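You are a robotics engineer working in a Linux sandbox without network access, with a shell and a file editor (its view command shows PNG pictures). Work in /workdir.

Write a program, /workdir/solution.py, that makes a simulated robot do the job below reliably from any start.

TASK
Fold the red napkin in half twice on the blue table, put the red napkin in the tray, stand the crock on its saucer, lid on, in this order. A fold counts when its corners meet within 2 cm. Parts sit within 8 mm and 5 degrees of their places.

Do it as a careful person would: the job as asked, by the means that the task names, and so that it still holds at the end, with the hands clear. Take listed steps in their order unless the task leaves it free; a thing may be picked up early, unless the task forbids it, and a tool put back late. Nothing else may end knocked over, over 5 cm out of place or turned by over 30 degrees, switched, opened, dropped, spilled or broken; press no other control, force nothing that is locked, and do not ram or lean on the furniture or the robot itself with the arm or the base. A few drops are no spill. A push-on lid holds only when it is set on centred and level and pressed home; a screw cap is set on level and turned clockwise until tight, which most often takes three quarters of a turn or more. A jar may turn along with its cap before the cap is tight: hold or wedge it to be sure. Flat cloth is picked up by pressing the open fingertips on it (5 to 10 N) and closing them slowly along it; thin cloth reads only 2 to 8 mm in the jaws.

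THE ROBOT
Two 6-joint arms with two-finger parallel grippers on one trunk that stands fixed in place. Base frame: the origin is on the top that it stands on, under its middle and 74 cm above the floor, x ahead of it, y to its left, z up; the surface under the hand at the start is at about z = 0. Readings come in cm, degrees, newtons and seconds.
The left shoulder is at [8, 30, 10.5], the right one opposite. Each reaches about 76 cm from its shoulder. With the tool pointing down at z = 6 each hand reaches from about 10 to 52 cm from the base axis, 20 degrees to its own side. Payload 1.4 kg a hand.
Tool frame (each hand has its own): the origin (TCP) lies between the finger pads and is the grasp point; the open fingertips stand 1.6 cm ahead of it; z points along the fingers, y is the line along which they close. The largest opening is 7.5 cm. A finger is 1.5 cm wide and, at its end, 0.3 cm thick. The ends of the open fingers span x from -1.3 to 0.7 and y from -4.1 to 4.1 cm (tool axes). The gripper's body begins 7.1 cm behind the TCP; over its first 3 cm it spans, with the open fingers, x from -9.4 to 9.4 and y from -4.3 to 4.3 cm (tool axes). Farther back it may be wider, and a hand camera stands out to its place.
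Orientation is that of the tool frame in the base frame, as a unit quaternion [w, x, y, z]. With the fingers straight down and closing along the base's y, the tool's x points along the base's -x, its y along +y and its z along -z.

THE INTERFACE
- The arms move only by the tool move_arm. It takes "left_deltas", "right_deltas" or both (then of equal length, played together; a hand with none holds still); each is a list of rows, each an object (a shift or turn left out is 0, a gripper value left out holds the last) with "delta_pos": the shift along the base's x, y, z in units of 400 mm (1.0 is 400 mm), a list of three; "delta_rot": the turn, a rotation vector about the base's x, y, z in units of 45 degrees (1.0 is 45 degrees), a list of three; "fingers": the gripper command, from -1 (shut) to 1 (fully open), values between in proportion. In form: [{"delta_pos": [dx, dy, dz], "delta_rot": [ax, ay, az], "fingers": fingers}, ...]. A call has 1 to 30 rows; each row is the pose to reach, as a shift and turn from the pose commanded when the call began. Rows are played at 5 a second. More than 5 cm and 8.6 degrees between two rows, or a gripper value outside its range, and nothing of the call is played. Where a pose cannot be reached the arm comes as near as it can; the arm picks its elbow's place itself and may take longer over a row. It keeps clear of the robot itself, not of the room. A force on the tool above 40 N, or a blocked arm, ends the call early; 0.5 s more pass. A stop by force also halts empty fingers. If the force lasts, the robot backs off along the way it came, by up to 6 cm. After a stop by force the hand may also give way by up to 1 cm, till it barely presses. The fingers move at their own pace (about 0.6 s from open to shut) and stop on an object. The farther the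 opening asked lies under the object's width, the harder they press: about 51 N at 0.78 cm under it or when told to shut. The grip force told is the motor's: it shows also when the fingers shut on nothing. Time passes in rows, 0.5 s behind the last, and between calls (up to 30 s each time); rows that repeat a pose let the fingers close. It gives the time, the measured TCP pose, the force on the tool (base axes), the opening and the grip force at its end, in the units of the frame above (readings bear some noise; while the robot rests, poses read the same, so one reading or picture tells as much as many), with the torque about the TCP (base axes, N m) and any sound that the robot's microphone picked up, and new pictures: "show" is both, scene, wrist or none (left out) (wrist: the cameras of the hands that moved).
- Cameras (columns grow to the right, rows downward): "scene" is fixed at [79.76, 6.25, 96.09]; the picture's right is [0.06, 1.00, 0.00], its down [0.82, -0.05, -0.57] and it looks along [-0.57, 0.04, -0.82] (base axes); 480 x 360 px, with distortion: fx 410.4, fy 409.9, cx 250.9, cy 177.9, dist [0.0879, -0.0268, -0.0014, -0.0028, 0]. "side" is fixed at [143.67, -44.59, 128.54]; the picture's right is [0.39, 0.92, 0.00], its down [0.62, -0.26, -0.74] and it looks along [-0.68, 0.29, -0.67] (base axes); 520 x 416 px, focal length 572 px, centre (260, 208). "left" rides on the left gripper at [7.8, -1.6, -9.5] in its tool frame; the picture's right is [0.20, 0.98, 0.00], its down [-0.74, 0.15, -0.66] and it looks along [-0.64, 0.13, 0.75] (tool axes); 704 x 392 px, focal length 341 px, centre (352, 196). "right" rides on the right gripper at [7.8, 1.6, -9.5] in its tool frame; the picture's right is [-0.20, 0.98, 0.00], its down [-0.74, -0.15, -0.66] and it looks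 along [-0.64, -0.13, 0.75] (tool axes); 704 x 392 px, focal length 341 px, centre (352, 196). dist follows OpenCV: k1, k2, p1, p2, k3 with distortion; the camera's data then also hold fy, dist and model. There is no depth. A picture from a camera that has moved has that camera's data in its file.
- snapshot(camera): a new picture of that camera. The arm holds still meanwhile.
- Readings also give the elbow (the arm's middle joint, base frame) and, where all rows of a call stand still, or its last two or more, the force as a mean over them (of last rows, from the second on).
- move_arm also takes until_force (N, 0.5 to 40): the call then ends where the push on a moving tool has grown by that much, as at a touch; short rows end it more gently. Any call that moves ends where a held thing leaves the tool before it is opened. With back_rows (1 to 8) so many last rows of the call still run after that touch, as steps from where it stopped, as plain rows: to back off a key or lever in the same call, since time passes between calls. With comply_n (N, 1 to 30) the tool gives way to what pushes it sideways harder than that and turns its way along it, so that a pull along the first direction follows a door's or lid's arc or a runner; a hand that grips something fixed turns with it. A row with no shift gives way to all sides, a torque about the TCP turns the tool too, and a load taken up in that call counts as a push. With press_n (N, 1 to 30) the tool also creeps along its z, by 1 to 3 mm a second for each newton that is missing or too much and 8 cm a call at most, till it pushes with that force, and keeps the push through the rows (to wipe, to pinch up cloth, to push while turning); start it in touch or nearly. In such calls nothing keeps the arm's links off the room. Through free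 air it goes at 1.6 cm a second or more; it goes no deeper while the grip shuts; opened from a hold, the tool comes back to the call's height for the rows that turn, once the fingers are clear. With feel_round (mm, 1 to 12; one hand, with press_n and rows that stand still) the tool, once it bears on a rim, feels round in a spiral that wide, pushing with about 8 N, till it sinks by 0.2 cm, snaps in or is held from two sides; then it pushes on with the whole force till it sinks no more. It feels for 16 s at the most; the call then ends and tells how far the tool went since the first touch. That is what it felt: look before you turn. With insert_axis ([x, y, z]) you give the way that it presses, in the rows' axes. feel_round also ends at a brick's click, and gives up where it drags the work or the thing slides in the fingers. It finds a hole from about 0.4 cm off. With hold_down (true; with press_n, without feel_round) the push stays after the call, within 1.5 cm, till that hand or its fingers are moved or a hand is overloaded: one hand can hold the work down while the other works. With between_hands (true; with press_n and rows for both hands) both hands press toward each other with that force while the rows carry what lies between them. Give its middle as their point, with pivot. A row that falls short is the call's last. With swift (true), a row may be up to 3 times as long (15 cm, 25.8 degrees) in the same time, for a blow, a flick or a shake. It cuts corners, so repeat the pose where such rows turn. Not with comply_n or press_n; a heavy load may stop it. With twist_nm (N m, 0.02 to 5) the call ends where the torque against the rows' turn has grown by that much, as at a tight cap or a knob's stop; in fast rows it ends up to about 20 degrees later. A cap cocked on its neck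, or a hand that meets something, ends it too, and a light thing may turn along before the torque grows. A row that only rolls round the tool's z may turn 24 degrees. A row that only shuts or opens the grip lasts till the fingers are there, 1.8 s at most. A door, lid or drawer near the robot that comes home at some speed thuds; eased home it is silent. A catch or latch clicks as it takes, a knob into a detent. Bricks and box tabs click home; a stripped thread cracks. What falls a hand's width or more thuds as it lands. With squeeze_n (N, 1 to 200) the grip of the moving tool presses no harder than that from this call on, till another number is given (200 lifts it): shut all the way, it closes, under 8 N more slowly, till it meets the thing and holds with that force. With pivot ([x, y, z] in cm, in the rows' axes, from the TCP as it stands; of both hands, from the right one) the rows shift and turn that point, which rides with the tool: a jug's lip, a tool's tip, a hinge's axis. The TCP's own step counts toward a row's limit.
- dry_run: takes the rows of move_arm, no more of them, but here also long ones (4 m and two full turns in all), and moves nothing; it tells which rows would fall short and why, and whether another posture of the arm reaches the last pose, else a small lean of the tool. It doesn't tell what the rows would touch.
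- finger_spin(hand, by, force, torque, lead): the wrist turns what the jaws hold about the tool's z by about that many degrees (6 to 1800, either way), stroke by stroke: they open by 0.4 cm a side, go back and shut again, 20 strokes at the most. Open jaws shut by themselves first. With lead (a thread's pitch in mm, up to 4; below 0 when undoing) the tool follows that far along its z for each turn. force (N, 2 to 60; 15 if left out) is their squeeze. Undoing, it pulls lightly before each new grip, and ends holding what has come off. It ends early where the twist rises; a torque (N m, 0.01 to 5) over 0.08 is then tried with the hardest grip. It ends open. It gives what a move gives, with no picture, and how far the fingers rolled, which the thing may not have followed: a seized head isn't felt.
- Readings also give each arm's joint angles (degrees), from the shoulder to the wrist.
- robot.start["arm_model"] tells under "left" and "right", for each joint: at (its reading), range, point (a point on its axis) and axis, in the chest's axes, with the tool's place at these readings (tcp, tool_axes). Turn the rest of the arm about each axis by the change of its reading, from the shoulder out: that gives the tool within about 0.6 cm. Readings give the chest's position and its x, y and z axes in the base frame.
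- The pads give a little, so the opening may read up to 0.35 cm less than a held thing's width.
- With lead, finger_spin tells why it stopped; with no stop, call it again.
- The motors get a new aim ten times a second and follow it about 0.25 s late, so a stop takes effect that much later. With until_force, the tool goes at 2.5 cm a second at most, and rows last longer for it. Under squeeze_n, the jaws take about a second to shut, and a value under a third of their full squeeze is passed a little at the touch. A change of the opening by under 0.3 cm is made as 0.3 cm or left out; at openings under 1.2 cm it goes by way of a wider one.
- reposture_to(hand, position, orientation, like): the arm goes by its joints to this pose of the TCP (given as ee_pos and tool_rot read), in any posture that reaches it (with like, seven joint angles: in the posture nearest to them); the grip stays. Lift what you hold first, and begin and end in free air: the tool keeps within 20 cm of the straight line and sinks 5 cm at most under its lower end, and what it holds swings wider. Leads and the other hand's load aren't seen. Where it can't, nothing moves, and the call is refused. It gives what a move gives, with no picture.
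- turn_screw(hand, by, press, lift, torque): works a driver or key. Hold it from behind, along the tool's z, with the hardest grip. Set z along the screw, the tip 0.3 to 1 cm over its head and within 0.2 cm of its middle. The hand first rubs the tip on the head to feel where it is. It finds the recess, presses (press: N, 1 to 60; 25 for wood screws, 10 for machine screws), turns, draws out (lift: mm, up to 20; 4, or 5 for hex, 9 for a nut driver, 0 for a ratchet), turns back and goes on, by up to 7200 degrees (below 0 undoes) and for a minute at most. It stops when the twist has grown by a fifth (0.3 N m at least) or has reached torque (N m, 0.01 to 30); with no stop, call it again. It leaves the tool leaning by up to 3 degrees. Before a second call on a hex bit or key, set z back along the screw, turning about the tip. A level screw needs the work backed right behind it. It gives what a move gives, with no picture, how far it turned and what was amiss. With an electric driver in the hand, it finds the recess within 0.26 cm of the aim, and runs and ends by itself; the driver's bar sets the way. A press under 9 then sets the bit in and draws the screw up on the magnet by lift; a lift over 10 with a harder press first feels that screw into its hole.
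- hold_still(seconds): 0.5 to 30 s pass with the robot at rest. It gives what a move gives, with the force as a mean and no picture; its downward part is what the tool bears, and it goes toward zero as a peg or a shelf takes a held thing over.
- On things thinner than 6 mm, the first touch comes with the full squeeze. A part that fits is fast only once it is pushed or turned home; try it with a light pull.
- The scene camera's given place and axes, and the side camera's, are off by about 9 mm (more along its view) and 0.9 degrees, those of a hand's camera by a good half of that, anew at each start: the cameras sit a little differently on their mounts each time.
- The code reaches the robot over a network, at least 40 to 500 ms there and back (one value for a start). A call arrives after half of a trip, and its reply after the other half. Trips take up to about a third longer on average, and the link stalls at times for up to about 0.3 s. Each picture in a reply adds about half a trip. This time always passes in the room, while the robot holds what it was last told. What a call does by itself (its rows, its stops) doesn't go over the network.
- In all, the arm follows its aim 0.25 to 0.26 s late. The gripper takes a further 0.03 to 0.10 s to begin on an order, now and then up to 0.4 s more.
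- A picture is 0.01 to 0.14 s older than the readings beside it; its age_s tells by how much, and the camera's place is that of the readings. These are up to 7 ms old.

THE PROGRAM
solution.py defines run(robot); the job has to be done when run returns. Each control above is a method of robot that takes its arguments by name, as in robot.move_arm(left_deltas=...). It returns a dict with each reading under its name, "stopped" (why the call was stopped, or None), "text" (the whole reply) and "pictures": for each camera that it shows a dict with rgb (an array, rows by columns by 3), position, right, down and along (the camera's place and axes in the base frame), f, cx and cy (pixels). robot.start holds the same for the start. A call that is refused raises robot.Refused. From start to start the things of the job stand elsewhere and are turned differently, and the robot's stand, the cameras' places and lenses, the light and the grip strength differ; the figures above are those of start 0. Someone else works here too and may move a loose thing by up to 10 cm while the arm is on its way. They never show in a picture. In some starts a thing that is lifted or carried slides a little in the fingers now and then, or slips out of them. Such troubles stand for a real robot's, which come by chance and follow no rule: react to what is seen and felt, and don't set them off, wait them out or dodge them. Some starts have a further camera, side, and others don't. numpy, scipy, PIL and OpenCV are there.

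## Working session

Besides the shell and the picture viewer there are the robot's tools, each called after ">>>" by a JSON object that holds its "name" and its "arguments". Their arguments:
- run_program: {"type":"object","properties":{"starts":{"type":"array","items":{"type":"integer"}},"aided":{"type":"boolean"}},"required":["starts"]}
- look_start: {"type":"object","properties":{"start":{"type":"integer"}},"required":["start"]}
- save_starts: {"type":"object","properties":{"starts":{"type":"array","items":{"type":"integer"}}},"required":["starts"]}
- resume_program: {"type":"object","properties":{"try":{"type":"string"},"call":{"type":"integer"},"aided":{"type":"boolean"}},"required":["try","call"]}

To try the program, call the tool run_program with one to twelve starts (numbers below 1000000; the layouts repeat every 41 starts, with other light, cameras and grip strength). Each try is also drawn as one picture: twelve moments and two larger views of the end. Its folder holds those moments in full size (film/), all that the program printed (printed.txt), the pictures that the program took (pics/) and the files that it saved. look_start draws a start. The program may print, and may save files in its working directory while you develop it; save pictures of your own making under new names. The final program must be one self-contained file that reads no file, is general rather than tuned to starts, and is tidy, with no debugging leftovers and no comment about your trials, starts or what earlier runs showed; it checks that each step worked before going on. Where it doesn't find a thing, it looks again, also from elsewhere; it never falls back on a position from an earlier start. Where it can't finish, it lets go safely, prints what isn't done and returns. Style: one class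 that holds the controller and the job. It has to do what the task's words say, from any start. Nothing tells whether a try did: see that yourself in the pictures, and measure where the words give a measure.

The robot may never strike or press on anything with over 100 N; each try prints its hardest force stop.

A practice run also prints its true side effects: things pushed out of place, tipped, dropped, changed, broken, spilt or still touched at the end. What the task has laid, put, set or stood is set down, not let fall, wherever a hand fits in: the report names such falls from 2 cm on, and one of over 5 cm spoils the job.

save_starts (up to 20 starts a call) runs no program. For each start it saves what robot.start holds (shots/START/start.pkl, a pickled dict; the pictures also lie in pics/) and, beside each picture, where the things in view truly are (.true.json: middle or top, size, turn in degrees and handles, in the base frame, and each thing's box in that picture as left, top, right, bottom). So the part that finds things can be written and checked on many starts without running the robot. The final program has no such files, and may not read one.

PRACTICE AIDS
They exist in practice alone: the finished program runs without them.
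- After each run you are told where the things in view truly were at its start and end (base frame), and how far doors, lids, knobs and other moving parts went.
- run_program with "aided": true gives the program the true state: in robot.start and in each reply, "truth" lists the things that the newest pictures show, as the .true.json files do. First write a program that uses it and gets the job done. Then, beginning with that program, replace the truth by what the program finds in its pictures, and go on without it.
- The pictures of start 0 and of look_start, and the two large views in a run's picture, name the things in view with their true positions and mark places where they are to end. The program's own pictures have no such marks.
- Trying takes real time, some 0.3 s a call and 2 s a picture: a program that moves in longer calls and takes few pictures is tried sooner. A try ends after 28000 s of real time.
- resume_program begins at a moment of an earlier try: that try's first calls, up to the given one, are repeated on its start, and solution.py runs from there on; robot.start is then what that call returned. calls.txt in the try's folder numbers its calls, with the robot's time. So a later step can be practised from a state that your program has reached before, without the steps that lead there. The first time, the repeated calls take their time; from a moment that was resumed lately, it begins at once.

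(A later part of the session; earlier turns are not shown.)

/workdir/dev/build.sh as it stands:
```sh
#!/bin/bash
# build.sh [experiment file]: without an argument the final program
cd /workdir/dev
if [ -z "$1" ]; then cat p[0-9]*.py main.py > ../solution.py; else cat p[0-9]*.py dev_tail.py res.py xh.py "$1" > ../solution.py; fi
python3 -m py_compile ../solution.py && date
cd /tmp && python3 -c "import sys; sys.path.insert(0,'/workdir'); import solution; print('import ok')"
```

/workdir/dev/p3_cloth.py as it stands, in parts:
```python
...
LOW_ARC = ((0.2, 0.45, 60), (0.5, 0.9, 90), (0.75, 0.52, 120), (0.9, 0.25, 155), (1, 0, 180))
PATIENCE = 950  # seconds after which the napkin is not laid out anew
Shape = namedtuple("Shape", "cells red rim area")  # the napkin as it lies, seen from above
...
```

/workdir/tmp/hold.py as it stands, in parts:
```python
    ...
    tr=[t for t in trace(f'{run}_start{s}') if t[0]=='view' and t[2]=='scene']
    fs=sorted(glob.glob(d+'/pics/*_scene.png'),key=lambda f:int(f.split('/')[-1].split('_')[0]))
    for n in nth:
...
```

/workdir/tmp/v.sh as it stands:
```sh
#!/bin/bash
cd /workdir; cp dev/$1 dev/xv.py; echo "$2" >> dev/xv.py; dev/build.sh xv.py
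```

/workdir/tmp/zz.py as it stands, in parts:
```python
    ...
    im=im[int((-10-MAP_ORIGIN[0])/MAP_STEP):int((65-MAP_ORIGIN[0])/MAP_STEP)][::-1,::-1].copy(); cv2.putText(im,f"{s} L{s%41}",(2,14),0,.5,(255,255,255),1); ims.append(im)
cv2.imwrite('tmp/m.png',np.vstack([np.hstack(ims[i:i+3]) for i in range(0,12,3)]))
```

>>> {"name": "run_program", "arguments": {"starts": [2008,2009,2010,2011,2012,2013,2014,2015,2016,2017,2018,2019], "aided": false}}

```text
start 2008: the program ran to its end; ended at 690 s after 470 calls; force stops 0; side effects: none; picture: runs/071_start2008/film.png
truly, at the start (base frame, cm): red napkin middle [25.4, -9.4, 2.0], its own corners [[31.0, -13.7, 0.1], [29.6, -5.3, 0.1], [20.7, -1.3, 0.1], [21.3, -18.7, 2.3]], 18% lying open; blue table top [14.5, -15.0, 0.0], turned 90.0 degrees; tray tray top [33.0, 20.0, 0.6], turned 90.0 degrees; saucer middle [41.5, -39.5, 0.8], turned 91.0 degrees; soup crock middle [4.1, -51.2, 3.3], turned 85.0 degrees; crock lid middle [20.8, -32.6, 2.0], turned 46.0 degrees; tray middle [33.0, 20.0, 1.1], turned 90.0 degrees
truly, at the end (base frame, cm): red napkin middle [32.1, 21.8, 1.0], its own corners [[24.1, 16.2, 0.9], [24.1, 15.9, 0.7], [24.3, 15.1, 1.7], [24.0, 15.0, 1.2]], 26% lying open; blue table top [14.5, -15.0, 0.0], turned 90.0 degrees; tray tray top [32.9, 20.3, 0.6], turned 89.0 degrees; saucer middle [41.5, -39.5, 0.8], turned 91.0 degrees; soup crock middle [41.6, -39.9, 3.9], turned 159.0 degrees; crock lid middle [41.5, -39.9, 8.4], turned 51.0 degrees; tray middle [32.9, 20.3, 1.1], turned 89.0 degrees

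start 2009: the program ran to its end; ended at 1120 s after 621 calls; force stops 0; side effects: none; picture: runs/071_start2009/film.png
truly, at the start (base frame, cm): red napkin middle [37.9, 9.1, 2.0], its own corners [[44.2, 6.7, 0.1], [40.2, 15.4, 0.1], [29.0, 13.9, 0.2], [40.5, 4.3, 2.8]], 18% lying open; blue table top [19.5, 10.0, 0.0], turned 90.0 degrees; tray tray top [38.0, 45.0, 0.6], turned 90.0 degrees; saucer middle [38.6, -16.1, 0.8], turned 8.0 degrees; soup crock middle [27.6, -35.5, 3.3], turned 54.0 degrees; crock lid middle [14.9, -9.9, 2.0], turned -35.0 degrees; tray middle [38.0, 45.0, 1.1], turned 90.0 degrees
truly, at the end (base frame, cm): red napkin middle [36.8, 43.8, 1.1], its own corners [[30.1, 35.8, 2.0], [31.4, 35.9, 1.2], [29.4, 35.6, 0.9], [28.9, 36.9, 0.9]], 25% lying open; blue table top [19.5, 10.0, 0.0], turned 90.0 degrees; tray tray top [38.0, 45.0, 0.6], turned 90.0 degrees; saucer middle [38.6, -16.1, 0.8], turned 8.0 degrees; soup crock middle [27.6, -35.5, 3.3], turned 54.0 degrees; crock lid middle [14.9, -9.9, 2.0], turned -35.0 degrees; tray middle [38.0, 45.0, 1.1], turned 90.0 degrees
After 448 s: the napkin's corners do not meet.
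After 518 s: the napkin could not be pinched.
After 579 s: the napkin could not be pinched.
After 1113 s: the napkin's corners do not meet.
Stopped: the napkin did not come out right. Not done: folding the napkin and putting it in the tray; standing the crock on its saucer; putting the lid on.

start 2010: the program ran to its end; ended at 1021 s after 635 calls; force stops 0; side effects: none; picture: runs/071_start2010/film.png
truly, at the start (base frame, cm): red napkin middle [27.8, -27.8, 1.6], its own corners [[36.4, -27.3, 1.4], [28.4, -21.0, 0.1], [17.4, -26.3, 0.2], [25.6, -43.5, 0.1]], 28% lying open; blue table top [19.5, -30.0, 0.0], turned 90.0 degrees; tray tray top [38.0, 5.0, 0.6], turned 90.0 degrees; saucer middle [40.2, -73.2, 0.8], turned 6.0 degrees; soup crock middle [24.0, -77.4, 3.3], turned 18.0 degrees; crock lid middle [11.2, -50.1, 2.0], turned 45.0 degrees; tray middle [38.0, 5.0, 1.1], turned 90.0 degrees
truly, at the end (base frame, cm): red napkin middle [39.6, 7.7, 1.3], its own corners [[48.4, 2.4, 1.4], [48.7, 3.2, 0.7], [48.9, 2.3, 1.3], [48.5, 2.3, 1.3]], 23% lying open; blue table top [19.5, -30.0, 0.0], turned 90.0 degrees; tray tray top [38.0, 5.0, 0.6], turned 90.0 degrees; saucer middle [40.2, -73.2, 0.8], turned 6.0 degrees; soup crock middle [24.0, -77.4, 3.3], turned 18.0 degrees; crock lid middle [11.2, -50.1, 2.0], turned 45.0 degrees
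After 440 s: the napkin's corners do not meet.
After 1015 s: the napkin's corners do not meet.
Stopped: the napkin did not come out right. Not done: folding the napkin and putting it in the tray; standing the crock on its saucer; putting the lid on.

start 2011: the program ran to its end; ended at 431 s after 305 calls; force stops 0; side effects: none; picture: runs/071_start2011/film.png
truly, at the start (base frame, cm): red napkin middle [26.7, 14.2, 2.0], its own corners [[33.9, 12.5, 1.0], [28.5, 19.7, 0.1], [17.6, 17.6, 0.1], [30.0, 8.6, 0.7]], 18% lying open; blue table top [14.5, 10.0, 0.0], turned 90.0 degrees; tray tray top [33.0, 45.0, 0.6], turned 90.0 degrees; saucer middle [38.4, -15.5, 0.8], turned 77.0 degrees; soup crock middle [30.6, -33.6, 3.3], turned 150.0 degrees; crock lid middle [13.8, -12.3, 2.0], turned -91.0 degrees; tray middle [33.0, 45.0, 1.1], turned 90.0 degrees
truly, at the end (base frame, cm): red napkin middle [33.5, 45.6, 1.0], its own corners [[40.1, 37.7, 0.8], [40.2, 37.6, 0.7], [40.6, 37.8, 1.3], [40.8, 37.7, 1.2]], 24% lying open; blue table top [14.5, 10.0, 0.0], turned 90.0 degrees; tray tray top [33.0, 45.0, 0.6], turned 90.0 degrees; saucer middle [38.4, -15.5, 0.8], turned 77.0 degrees; soup crock middle [38.4, -15.4, 3.9], turned -178.0 degrees; crock lid middle [38.5, -15.2, 8.4], turned -133.0 degrees; tray middle [33.0, 45.0, 1.1], turned 90.0 degrees

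start 2012: the program ran to its end; ended at 1187 s after 713 calls; force stops 0; side effects: none; picture: runs/071_start2012/film.png
truly, at the start (base frame, cm): red napkin middle [27.0, 7.0, 2.0], its own corners [[31.6, 2.1, 0.3], [31.0, 10.8, 0.1], [20.2, 15.2, 0.1], [25.7, 4.0, 5.0]], 19% lying open; blue table top [14.5, 5.0, 0.0], turned 90.0 degrees; tray tray top [33.0, 40.0, 0.6], turned 90.0 degrees; saucer middle [41.0, -21.2, 0.8], turned -86.0 degrees; soup crock middle [23.4, -40.0, 3.3], turned 66.0 degrees; crock lid middle [20.0, -14.6, 2.0], turned 133.0 degrees; tray middle [33.0, 40.0, 1.1], turned 90.0 degrees
truly, at the end (base frame, cm): red napkin middle [33.6, 41.4, 1.0], its own corners [[41.9, 35.8, 2.4], [41.6, 34.7, 0.7], [41.5, 34.5, 1.4], [41.6, 35.3, 2.4]], 25% lying open; blue table top [14.5, 5.0, 0.0], turned 90.0 degrees; tray tray top [33.0, 40.0, 0.6], turned 90.0 degrees; saucer middle [41.0, -21.2, 0.8], turned -86.0 degrees; soup crock middle [41.2, -21.1, 3.9], turned 110.0 degrees; crock lid middle [41.2, -21.2, 8.4], turned 99.0 degrees; tray middle [33.0, 40.0, 1.1], turned 90.0 degrees
After 111 s: the napkin slipped out of the fingers.
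After 662 s: the napkin's corners do not meet.

start 2013: the program ran to its end; ended at 567 s after 389 calls; force stops 0; side effects: none; picture: runs/071_start2013/film.png
truly, at the start (base frame, cm): red napkin middle [28.7, 11.8, 2.1], its own corners [[35.8, 9.0, 0.5], [31.6, 18.2, 0.1], [19.4, 18.0, 0.1], [31.0, 5.0, 1.7]], 19% lying open; blue table top [14.5, 5.0, 0.0], turned 90.0 degrees; tray tray top [33.0, 40.0, 0.6], turned 90.0 degrees; saucer middle [37.5, -37.0, 0.8], turned 54.0 degrees; soup crock middle [18.7, -35.1, 3.3], turned 71.0 degrees; crock lid middle [15.7, -12.4, 2.0], turned 68.0 degrees; tray middle [33.0, 40.0, 1.1], turned 90.0 degrees
truly, at the end (base frame, cm): red napkin middle [32.7, 41.3, 1.0], its own corners [[41.4, 34.6, 1.3], [41.3, 34.8, 1.2], [40.4, 35.6, 1.4], [40.2, 34.9, 1.7]], 24% lying open; blue table top [14.5, 5.0, 0.0], turned 90.0 degrees; tray tray top [33.0, 40.0, 0.6], turned 90.0 degrees; saucer middle [37.5, -37.0, 0.8], turned 54.0 degrees; soup crock middle [37.3, -37.0, 3.9], turned 58.0 degrees; crock lid middle [37.2, -36.9, 8.4], turned -6.0 degrees; tray middle [33.0, 40.0, 1.1], turned 90.0 degrees
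After 208 s: a hand did not get to the napkin.

start 2014: the program ran to its end; ended at 983 s after 561 calls; force stops 0; side effects: none; picture: runs/071_start2014/film.png
truly, at the start (base frame, cm): red napkin middle [26.1, 16.1, 2.2], its own corners [[32.9, 12.7, 0.1], [28.5, 21.2, 0.1], [17.0, 20.6, 0.1], [26.4, 9.6, 0.5]], 19% lying open; blue table top [19.5, 15.0, 0.0], turned 90.0 degrees; tray tray top [38.0, 50.0, 0.6], turned 90.0 degrees; saucer middle [46.5, -22.5, 0.8], turned 110.0 degrees; soup crock middle [24.8, -24.3, 3.3], turned 168.0 degrees; crock lid middle [15.5, -9.5, 2.0], turned -3.0 degrees; tray middle [38.0, 50.0, 1.1], turned 90.0 degrees
truly, at the end (base frame, cm): red napkin middle [34.1, 13.7, 0.1], its own corners [[18.0, 0.3, 2.0], [21.7, 29.0, 0.8], [51.3, 27.1, 0.7], [43.4, 1.7, 0.1]], 96% lying open; blue table top [19.5, 15.0, 0.0], turned 90.0 degrees; tray tray top [38.0, 50.0, 0.6], turned 90.0 degrees; saucer middle [46.5, -22.5, 0.8], turned 110.0 degrees; soup crock middle [24.8, -24.3, 3.3], turned 168.0 degrees; crock lid middle [15.5, -9.5, 2.0], turned -3.0 degrees; tray middle [38.0, 50.0, 1.1], turned 90.0 degrees
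After 248 s: the napkin's corners do not meet.
After 880 s: the napkin would not lie flat.
After 977 s: the napkin would not lie flat.
Stopped: the napkin did not come out right. Not done: folding the napkin and putting it in the tray; standing the crock on its saucer; putting the lid on.

start 2015: the program ran to its end; ended at 956 s after 644 calls; force stops 0; side effects: none; picture: runs/071_start2015/film.png
truly, at the start (base frame, cm): red napkin middle [21.5, 37.1, 1.9], its own corners [[28.8, 32.8, 0.7], [26.2, 41.5, 0.1], [16.8, 45.3, 0.1], [18.5, 28.9, 0.1]], 20% lying open; tray tray top [33.0, 70.0, 0.6], turned 90.0 degrees; saucer middle [42.6, 2.8, 0.8], turned -134.0 degrees; soup crock middle [18.5, -1.3, 3.3], turned 119.0 degrees; crock lid middle [17.0, 17.7, 2.0], turned 47.0 degrees; tray middle [33.0, 70.0, 1.1], turned 90.0 degrees
truly, at the end (base frame, cm): red napkin middle [26.1, 30.5, 0.2], its own corners [[36.6, 13.4, 0.1], [42.3, 43.7, 1.0], [24.1, 45.2, 1.0], [18.8, 15.9, 0.1]], 76% lying open; blue table top [14.5, 35.0, 0.0], turned 90.0 degrees; tray tray top [33.0, 70.0, 0.6], turned 90.0 degrees; saucer middle [42.6, 2.8, 0.8], turned -134.0 degrees; soup crock middle [18.5, -1.3, 3.3], turned 119.0 degrees; crock lid middle [31.0, -7.4, 2.0], turned 30.0 degrees
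After 838 s: the napkin's corners do not meet.
After 951 s: the napkin would not lie flat.
Stopped: the napkin did not come out right. Not done: folding the napkin and putting it in the tray; standing the crock on its saucer; putting the lid on.

start 2016: the program ran to its end; ended at 1247 s after 634 calls; force stops 0; side effects: none; picture: runs/071_start2016/film.png
truly, at the start (base frame, cm): red napkin middle [34.6, 15.0, 1.5], its own corners [[41.6, 14.3, 0.1], [35.3, 20.9, 0.1], [25.5, 19.4, 0.3], [29.6, -0.2, 0.3]], 27% lying open; blue table top [19.5, 10.0, 0.0], turned 90.0 degrees; tray tray top [38.0, 45.0, 0.6], turned 90.0 degrees; saucer middle [42.6, -7.2, 0.8], turned -45.0 degrees; soup crock middle [29.2, -28.7, 3.3], turned 82.0 degrees; crock lid middle [17.0, -13.8, 2.0], turned 163.0 degrees; tray middle [38.0, 45.0, 1.1], turned 90.0 degrees
truly, at the end (base frame, cm): red napkin middle [27.0, 15.2, 0.3], its own corners [[31.7, -0.3, 0.4], [35.7, 28.9, 1.0], [37.3, 28.3, 0.7], [32.1, -1.1, 0.9]], 51% lying open; blue table top [19.5, 10.0, 0.0], turned 90.0 degrees; tray tray top [37.6, 46.1, 0.6], turned 87.0 degrees; saucer middle [42.6, -7.2, 0.8], turned -45.0 degrees; soup crock middle [29.2, -28.7, 3.3], turned 82.0 degrees; crock lid middle [17.0, -13.8, 2.0], turned 163.0 degrees; tray middle [37.6, 46.1, 1.1], turned 87.0 degrees
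After 468 s: the napkin did not get into the tray.
After 689 s: the napkin slipped out of the fingers.
After 1239 s: the napkin's corners do not meet.
Stopped: the napkin did not come out right. Not done: folding the napkin and putting it in the tray; standing the crock on its saucer; putting the lid on.

start 2017: the program ran to its end; ended at 965 s after 638 calls; force stops 0; side effects: none; picture: runs/071_start2017/film.png
truly, at the start (base frame, cm): red napkin middle [23.0, -28.4, 1.7], its own corners [[28.7, -33.5, 0.8], [27.6, -25.4, 0.1], [15.5, -19.3, 0.1], [22.1, -35.3, 0.1]], 20% lying open; tray tray top [38.0, 5.0, 0.6], turned 90.0 degrees; saucer middle [40.6, -59.3, 0.8], turned 174.0 degrees; soup crock middle [31.2, -78.5, 3.3], turned 169.0 degrees; crock lid middle [10.8, -55.0, 2.0], turned -98.0 degrees; tray middle [38.0, 5.0, 1.1], turned 90.0 degrees
truly, at the end (base frame, cm): red napkin middle [34.6, -27.0, 0.2], its own corners [[52.0, -39.5, 0.1], [25.0, -40.9, 0.7], [17.9, -14.4, 0.8], [47.2, -10.2, 1.2]], 96% lying open; blue table top [19.5, -30.0, 0.0], turned 90.0 degrees; tray tray top [38.0, 5.0, 0.6], turned 90.0 degrees; saucer middle [40.6, -59.3, 0.8], turned 174.0 degrees; soup crock middle [31.2, -78.5, 3.3], turned 169.0 degrees; crock lid middle [10.8, -55.0, 2.0], turned -98.0 degrees
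After 945 s: the napkin would not lie flat.
After 960 s: the napkin would not lie flat.
Stopped: the napkin did not come out right. Not done: folding the napkin and putting it in the tray; standing the crock on its saucer; putting the lid on.

start 2018: the program ran to its end; ended at 967 s after 602 calls; force stops 0; side effects: none; picture: runs/071_start2018/film.png
truly, at the start (base frame, cm): red napkin middle [28.8, 6.2, 2.5], its own corners [[34.9, 3.1, 0.1], [31.0, 11.3, 0.1], [20.3, 11.7, 0.1], [30.8, 0.3, 2.5]], 17% lying open; blue table top [19.5, 0.0, 0.0], turned 90.0 degrees; tray tray top [38.0, 35.0, 0.6], turned 90.0 degrees; saucer middle [45.0, -30.6, 0.8], turned 159.0 degrees; soup crock middle [22.5, -43.8, 3.3], turned -8.0 degrees; crock lid middle [12.5, -11.4, 2.0], turned 81.0 degrees; tray middle [38.0, 35.0, 1.1], turned 90.0 degrees
truly, at the end (base frame, cm): red napkin middle [30.6, -2.0, 0.3], its own corners [[29.4, 13.1, 1.8], [47.4, 10.4, 0.1], [40.5, -19.5, 0.3], [23.0, -15.6, 0.7]], 73% lying open; blue table top [19.5, 0.0, 0.0], turned 90.0 degrees; tray tray top [38.0, 35.0, 0.6], turned 90.0 degrees; saucer middle [45.0, -30.6, 0.8], turned 159.0 degrees; soup crock middle [22.5, -43.8, 3.3], turned -8.0 degrees; crock lid middle [12.5, -11.4, 2.0], turned 81.0 degrees; tray middle [38.0, 35.0, 1.1], turned 90.0 degrees
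After 478 s: the napkin's corners do not meet.
After 815 s: the napkin's corners do not meet.
After 962 s: the napkin would not lie flat.
Stopped: the napkin did not come out right. Not done: folding the napkin and putting it in the tray; standing the crock on its saucer; putting the lid on.

start 2019: the program ran to its end; ended at 575 s after 354 calls; force stops 0; side effects: none; picture: runs/071_start2019/film.png
truly, at the start (base frame, cm): red napkin middle [25.2, -19.2, 1.6], its own corners [[31.5, -23.7, 0.9], [29.7, -15.5, 0.1], [17.9, -10.7, 0.1], [14.0, -30.3, 0.1]], 29% lying open; blue table top [14.5, -25.0, 0.0], turned 90.0 degrees; tray tray top [33.0, 10.0, 0.6], turned 90.0 degrees; saucer middle [37.0, -47.1, 0.8], turned 54.0 degrees; soup crock middle [37.1, -65.1, 3.3], turned 76.0 degrees; crock lid middle [10.3, -53.9, 2.0], turned -81.0 degrees; tray middle [33.0, 10.0, 1.1], turned 90.0 degrees
truly, at the end (base frame, cm): red napkin middle [33.0, 11.6, 1.1], its own corners [[40.4, 4.3, 1.2], [40.8, 4.9, 1.2], [41.3, 4.8, 0.7], [40.7, 5.6, 1.1]], 25% lying open; blue table top [14.5, -25.0, 0.0], turned 90.0 degrees; tray tray top [33.0, 10.0, 0.6], turned 90.0 degrees; saucer middle [37.0, -47.1, 0.8], turned 54.0 degrees; soup crock middle [37.3, -47.4, 3.9], turned 91.0 degrees; crock lid middle [37.1, -47.4, 8.4], turned -31.0 degrees
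```

```bash
cd /workdir; cp solution.py sol_071.py; python3 - <<'EOF'
import numpy as np
E={2008:([[24.1,16.2,0.9],[24.1,15.9,0.7],[24.3,15.1,1.7],[24.0,15.0,1.2]],[41.5,-39.5],[41.6,-39.9],[41.5,-39.9]),
2011:([[40.1,37.7,0.8],[40.2,37.6,0.7],[40.6,37.8,1.3],[40.8,37.7,1.2]],[38.4,-15.5],[38.4,-15.4],[38.5,-15.2]),
2012:([[41.9,35.8,2.4],[41.6,34.7,0.7],[41.5,34.5,1.4],[41.6,35.3,2.4]],[41.0,-21.2],[41.2,-21.1],[41.2,-21.2]),
2013:([[41.4,34.6,1.3],[41.3,34.8,1.2],[40.4,35.6,1.4],[40.2,34.9,1.7]],[37.5,-37.0],[37.3,-37.0],[37.2,-36.9]),
2019:([[40.4,4.3,1.2],[40.8,4.9,1.2],[41.3,4.8,0.7],[40.7,5.6,1.1]],[37.0,-47.1],[37.3,-47.4],[37.1,-47.4]),
2009:([[30.1,35.8,2.0],[31.4,35.9,1.2],[29.4,35.6,0.9],[28.9,36.9,0.9]],[0,0],[0,0],[0,0]),
2010:([[48.4,2.4,1.4],[48.7,3.2,0.7],[48.9,2.3,1.3],[48.5,2.3,1.3]],[0,0],[0,0],[0,0])}
for s,(C,a,b,c) in E.items():
    C=np.array(C);D=C[:,None]-C[None]
    print(s,'xy',np.linalg.norm(D[...,:2],axis=2).max().round(2),'3d',np.linalg.norm(D,axis=2).max().round(2),'crock',np.linalg.norm(np.subtract(a,b)).round(2),'lid',np.linalg.norm(np.subtract(b,c)).round(2))
EOF
for r in runs/071*; do echo $r $(grep -c "left the tool" $r/calls.txt) $(ls $r | tr '\n' ' '); done; head -5 runs/071_start2017/calls.txt; ls runs/071_start2017/pics | tail -5
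```

```text
2008 xy 1.2 3d 1.37 crock 0.41 lid 0.1
2011 xy 0.7 3d 0.81 crock 0.1 lid 0.22
2012 xy 1.36 3d 2.05 crock 0.22 lid 0.1
2013 xy 1.41 3d 1.42 crock 0.2 lid 0.14
2019 xy 1.33 3d 1.34 crock 0.42 lid 0.2
2009 xy 2.69 3d 2.71 crock 0.0 lid 0.0
2010 xy 0.92 3d 1.1 crock 0.0 lid 0.0
runs/071_start2008 0 calls.txt film film.png pics printed.txt solution.py
runs/071_start2009 0 calls.txt film film.png pics printed.txt solution.py
runs/071_start2010 0 calls.txt film film.png pics printed.txt solution.py
runs/071_start2011 0 calls.txt film film.png pics printed.txt solution.py
runs/071_start2012 0 calls.txt film film.png pics printed.txt solution.py
runs/071_start2013 0 calls.txt film film.png pics printed.txt solution.py
runs/071_start2014 0 calls.txt film film.png pics printed.txt solution.py
runs/071_start2015 0 calls.txt film film.png pics printed.txt solution.py
runs/071_start2016 0 calls.txt film film.png pics printed.txt solution.py
runs/071_start2017 0 calls.txt film film.png pics printed.txt solution.py
runs/071_start2018 0 calls.txt film film.png pics printed.txt solution.py
runs/071_start2019 0 calls.txt film film.png pics printed.txt solution.py
1 1.3 s move_arm
2 3.7 s move_arm
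3 3.7 s snapshot
4 3.9 s snapshot
5 7.5 s move_arm
673_scene.png
675_right.json
675_right.png
677_left.json
677_left.png
```

View /workdir/runs/071_start2008/film.png

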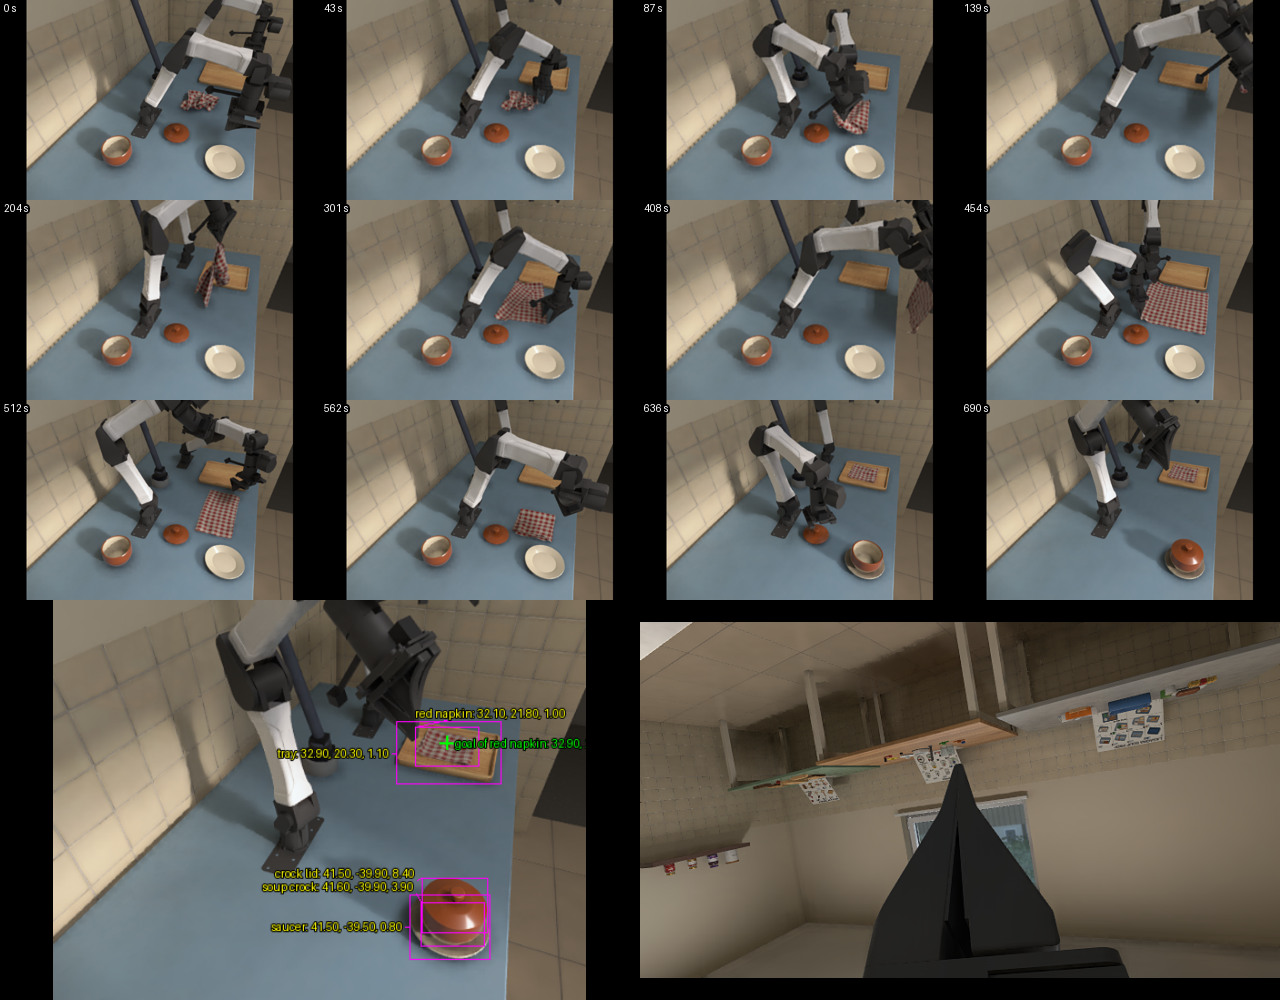

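```bash
cd /workdir; rm -f tmp/m.png; python3 - <<'EOF'
import glob,re,numpy as np,cv2
rows=[]
for s in (2017,2014):
    d=f'runs/071_start{s}'
    P=sorted(glob.glob(d+'/pics/*_scene.png'))
    print(s,len(P))
    P=[P[i] for i in np.linspace(3,len(P)-1,32).astype(int)]
    ims=[]
    for p in P:
        im=cv2.imread(p); h,w=im.shape[:2]; im=cv2.resize(im[40:340,60:420],(190,158),interpolation=cv2.INTER_AREA)
        cv2.putText(im,f"{s}:{p.split('/')[-1][:3]}",(2,12),0,.42,(0,255,255),1); ims.append(im)
    rows+=[np.hstack(ims[i:i+8]) for i in range(0,32,8)]
cv2.imwrite('tmp/m.png',np.vstack(rows))
EOF
```

```text
2017 37
2014 36
```

View /workdir/tmp/m.png

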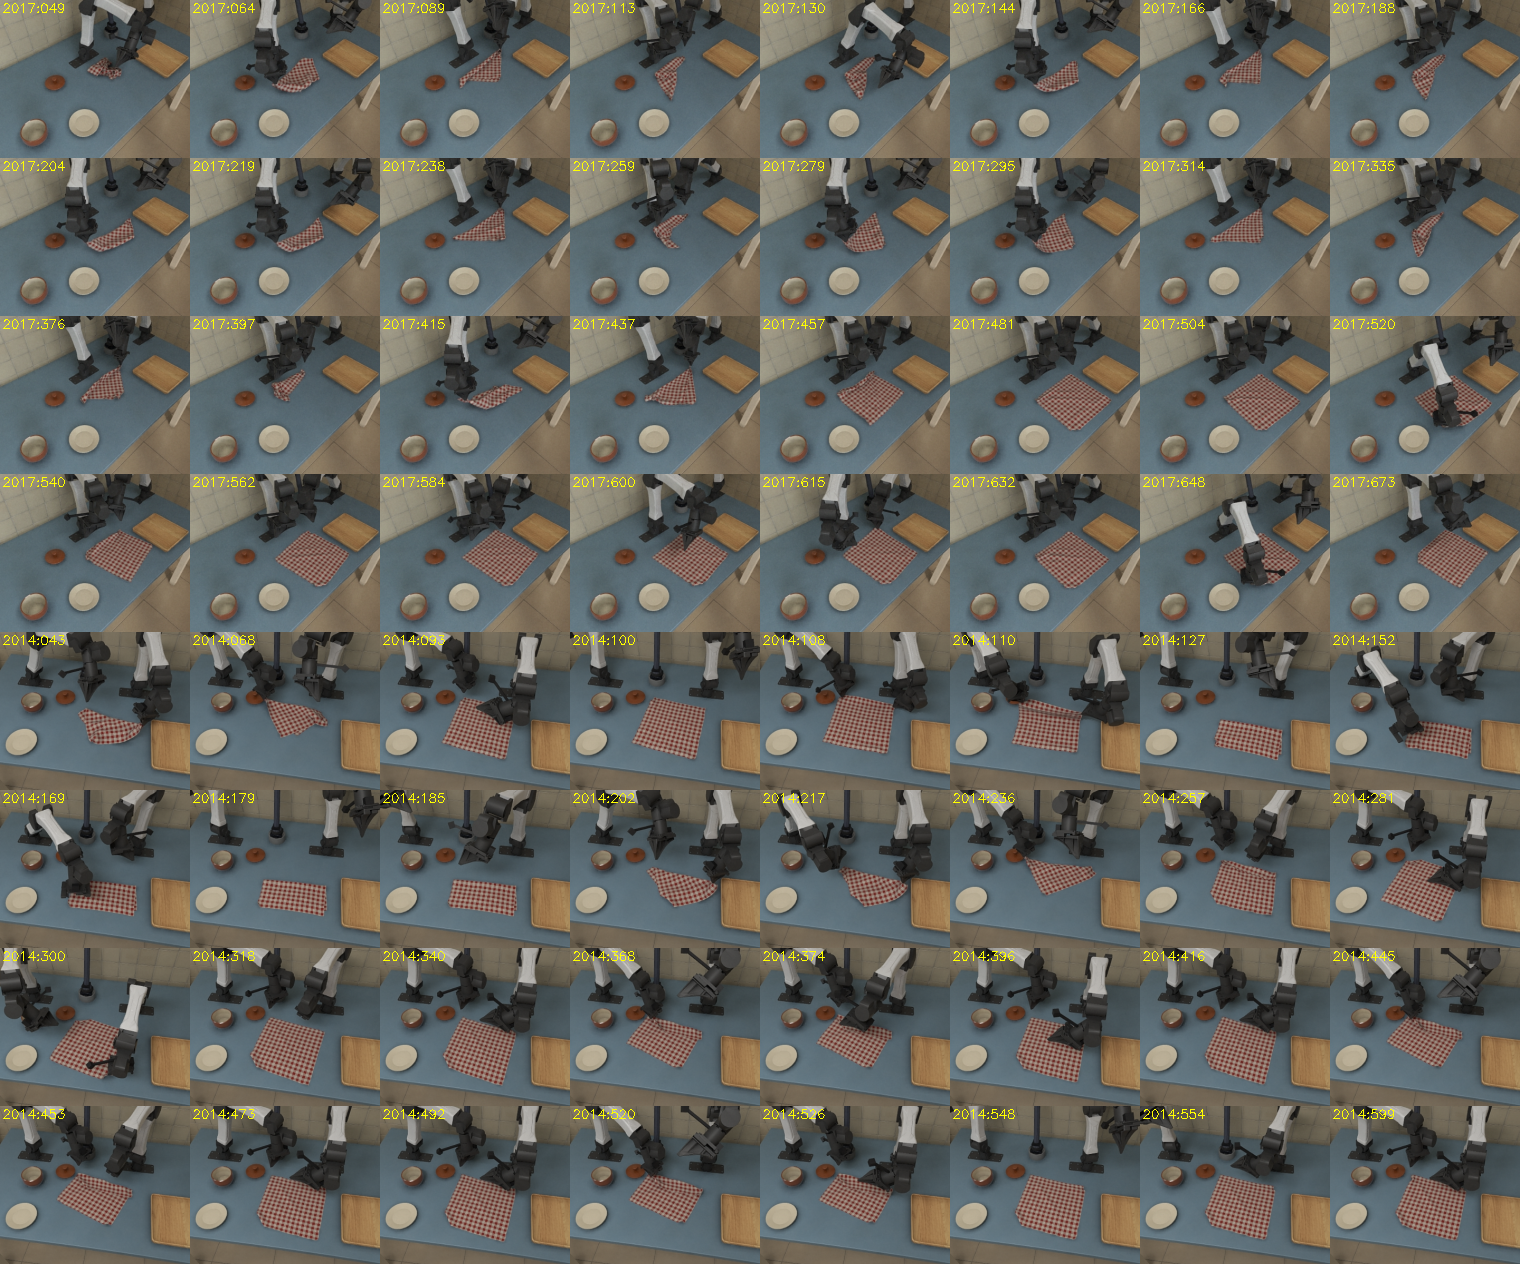

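```bash
cd /workdir; sed -i 's/^PATIENCE = 950/PATIENCE = 5000/' dev/p3_cloth.py; tmp/v.sh x36.py 'LIMIT, EASY = 830, ()'; timeout 100 python3 tmp/mock.py 2 | cut -c1-160; dev/build.sh; diff runs/071_start2008/solution.py solution.py; tail -4 solution.py; grep -c "^class " solution.py; rm -f tmp/m.png; python3 - <<'EOF'
import cv2,numpy as np
ims=[]
for s in (2011,2012,2013,2019):
    im=cv2.imread(f'runs/071_start{s}/film.png')[600:1000,40:600].copy(); cv2.putText(im,str(s),(20,24),0,.8,(0,255,255),2); ims.append(im)
cv2.imwrite('tmp/m.png',np.vstack([np.hstack(ims[:2]),np.hstack(ims[2:])]))
EOF
```

```text
import ok
2 [32.  12.5] 0 l room 4.2 t 359 cpu 6  spread2 lean [20, 0]; take_side self left; f2 [-8, 0] l56; carry_2 lean [15, 8]; ; f2 [0, 0] l56; carry_1 lean [28]; T [
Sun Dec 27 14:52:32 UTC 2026
import ok
395c395
< PATIENCE = 950  # seconds after which the napkin is not laid out anew
---
> PATIENCE = 5000  # seconds after which the napkin is not laid out anew


def run(robot):
    Job(robot).do()
2
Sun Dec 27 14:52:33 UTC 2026
```

View /workdir/tmp/m.png

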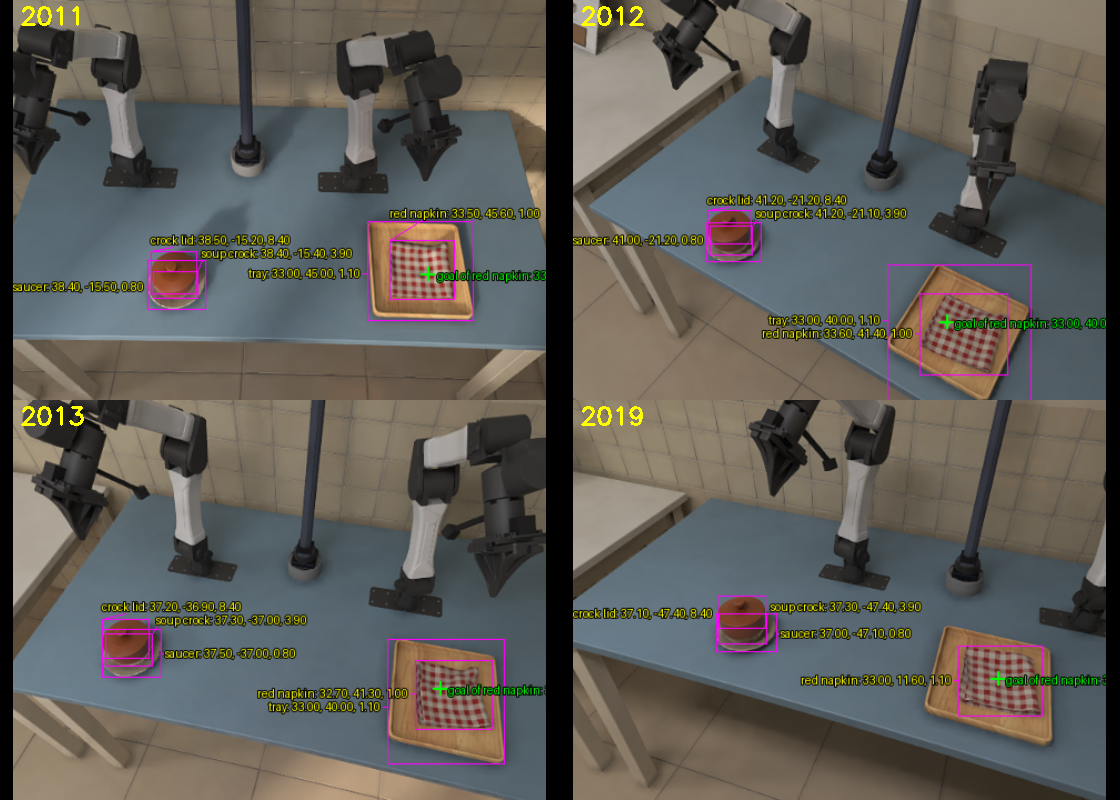

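```bash
cd /workdir && python3 -c "import solution; print('imports ok', callable(solution.run))" && wc -l solution.py && diff sol_071.py solution.py; grep -nE "open\(|pickle|truth|imwrite|\.save\(" solution.py | head
```

```text
imports ok True
1999 solution.py
395c395
< PATIENCE = 950  # seconds after which the napkin is not laid out anew
---
> PATIENCE = 5000  # seconds after which the napkin is not laid out anew
514:def lies_open(shape, box):
1516:            if not curled.any() or not lies_open(shape, box):
1530:            flat = lies_open(shape, box) and blunt(shape, box[list(FAR)]).max() < 1.25 + 0.07 * k
```

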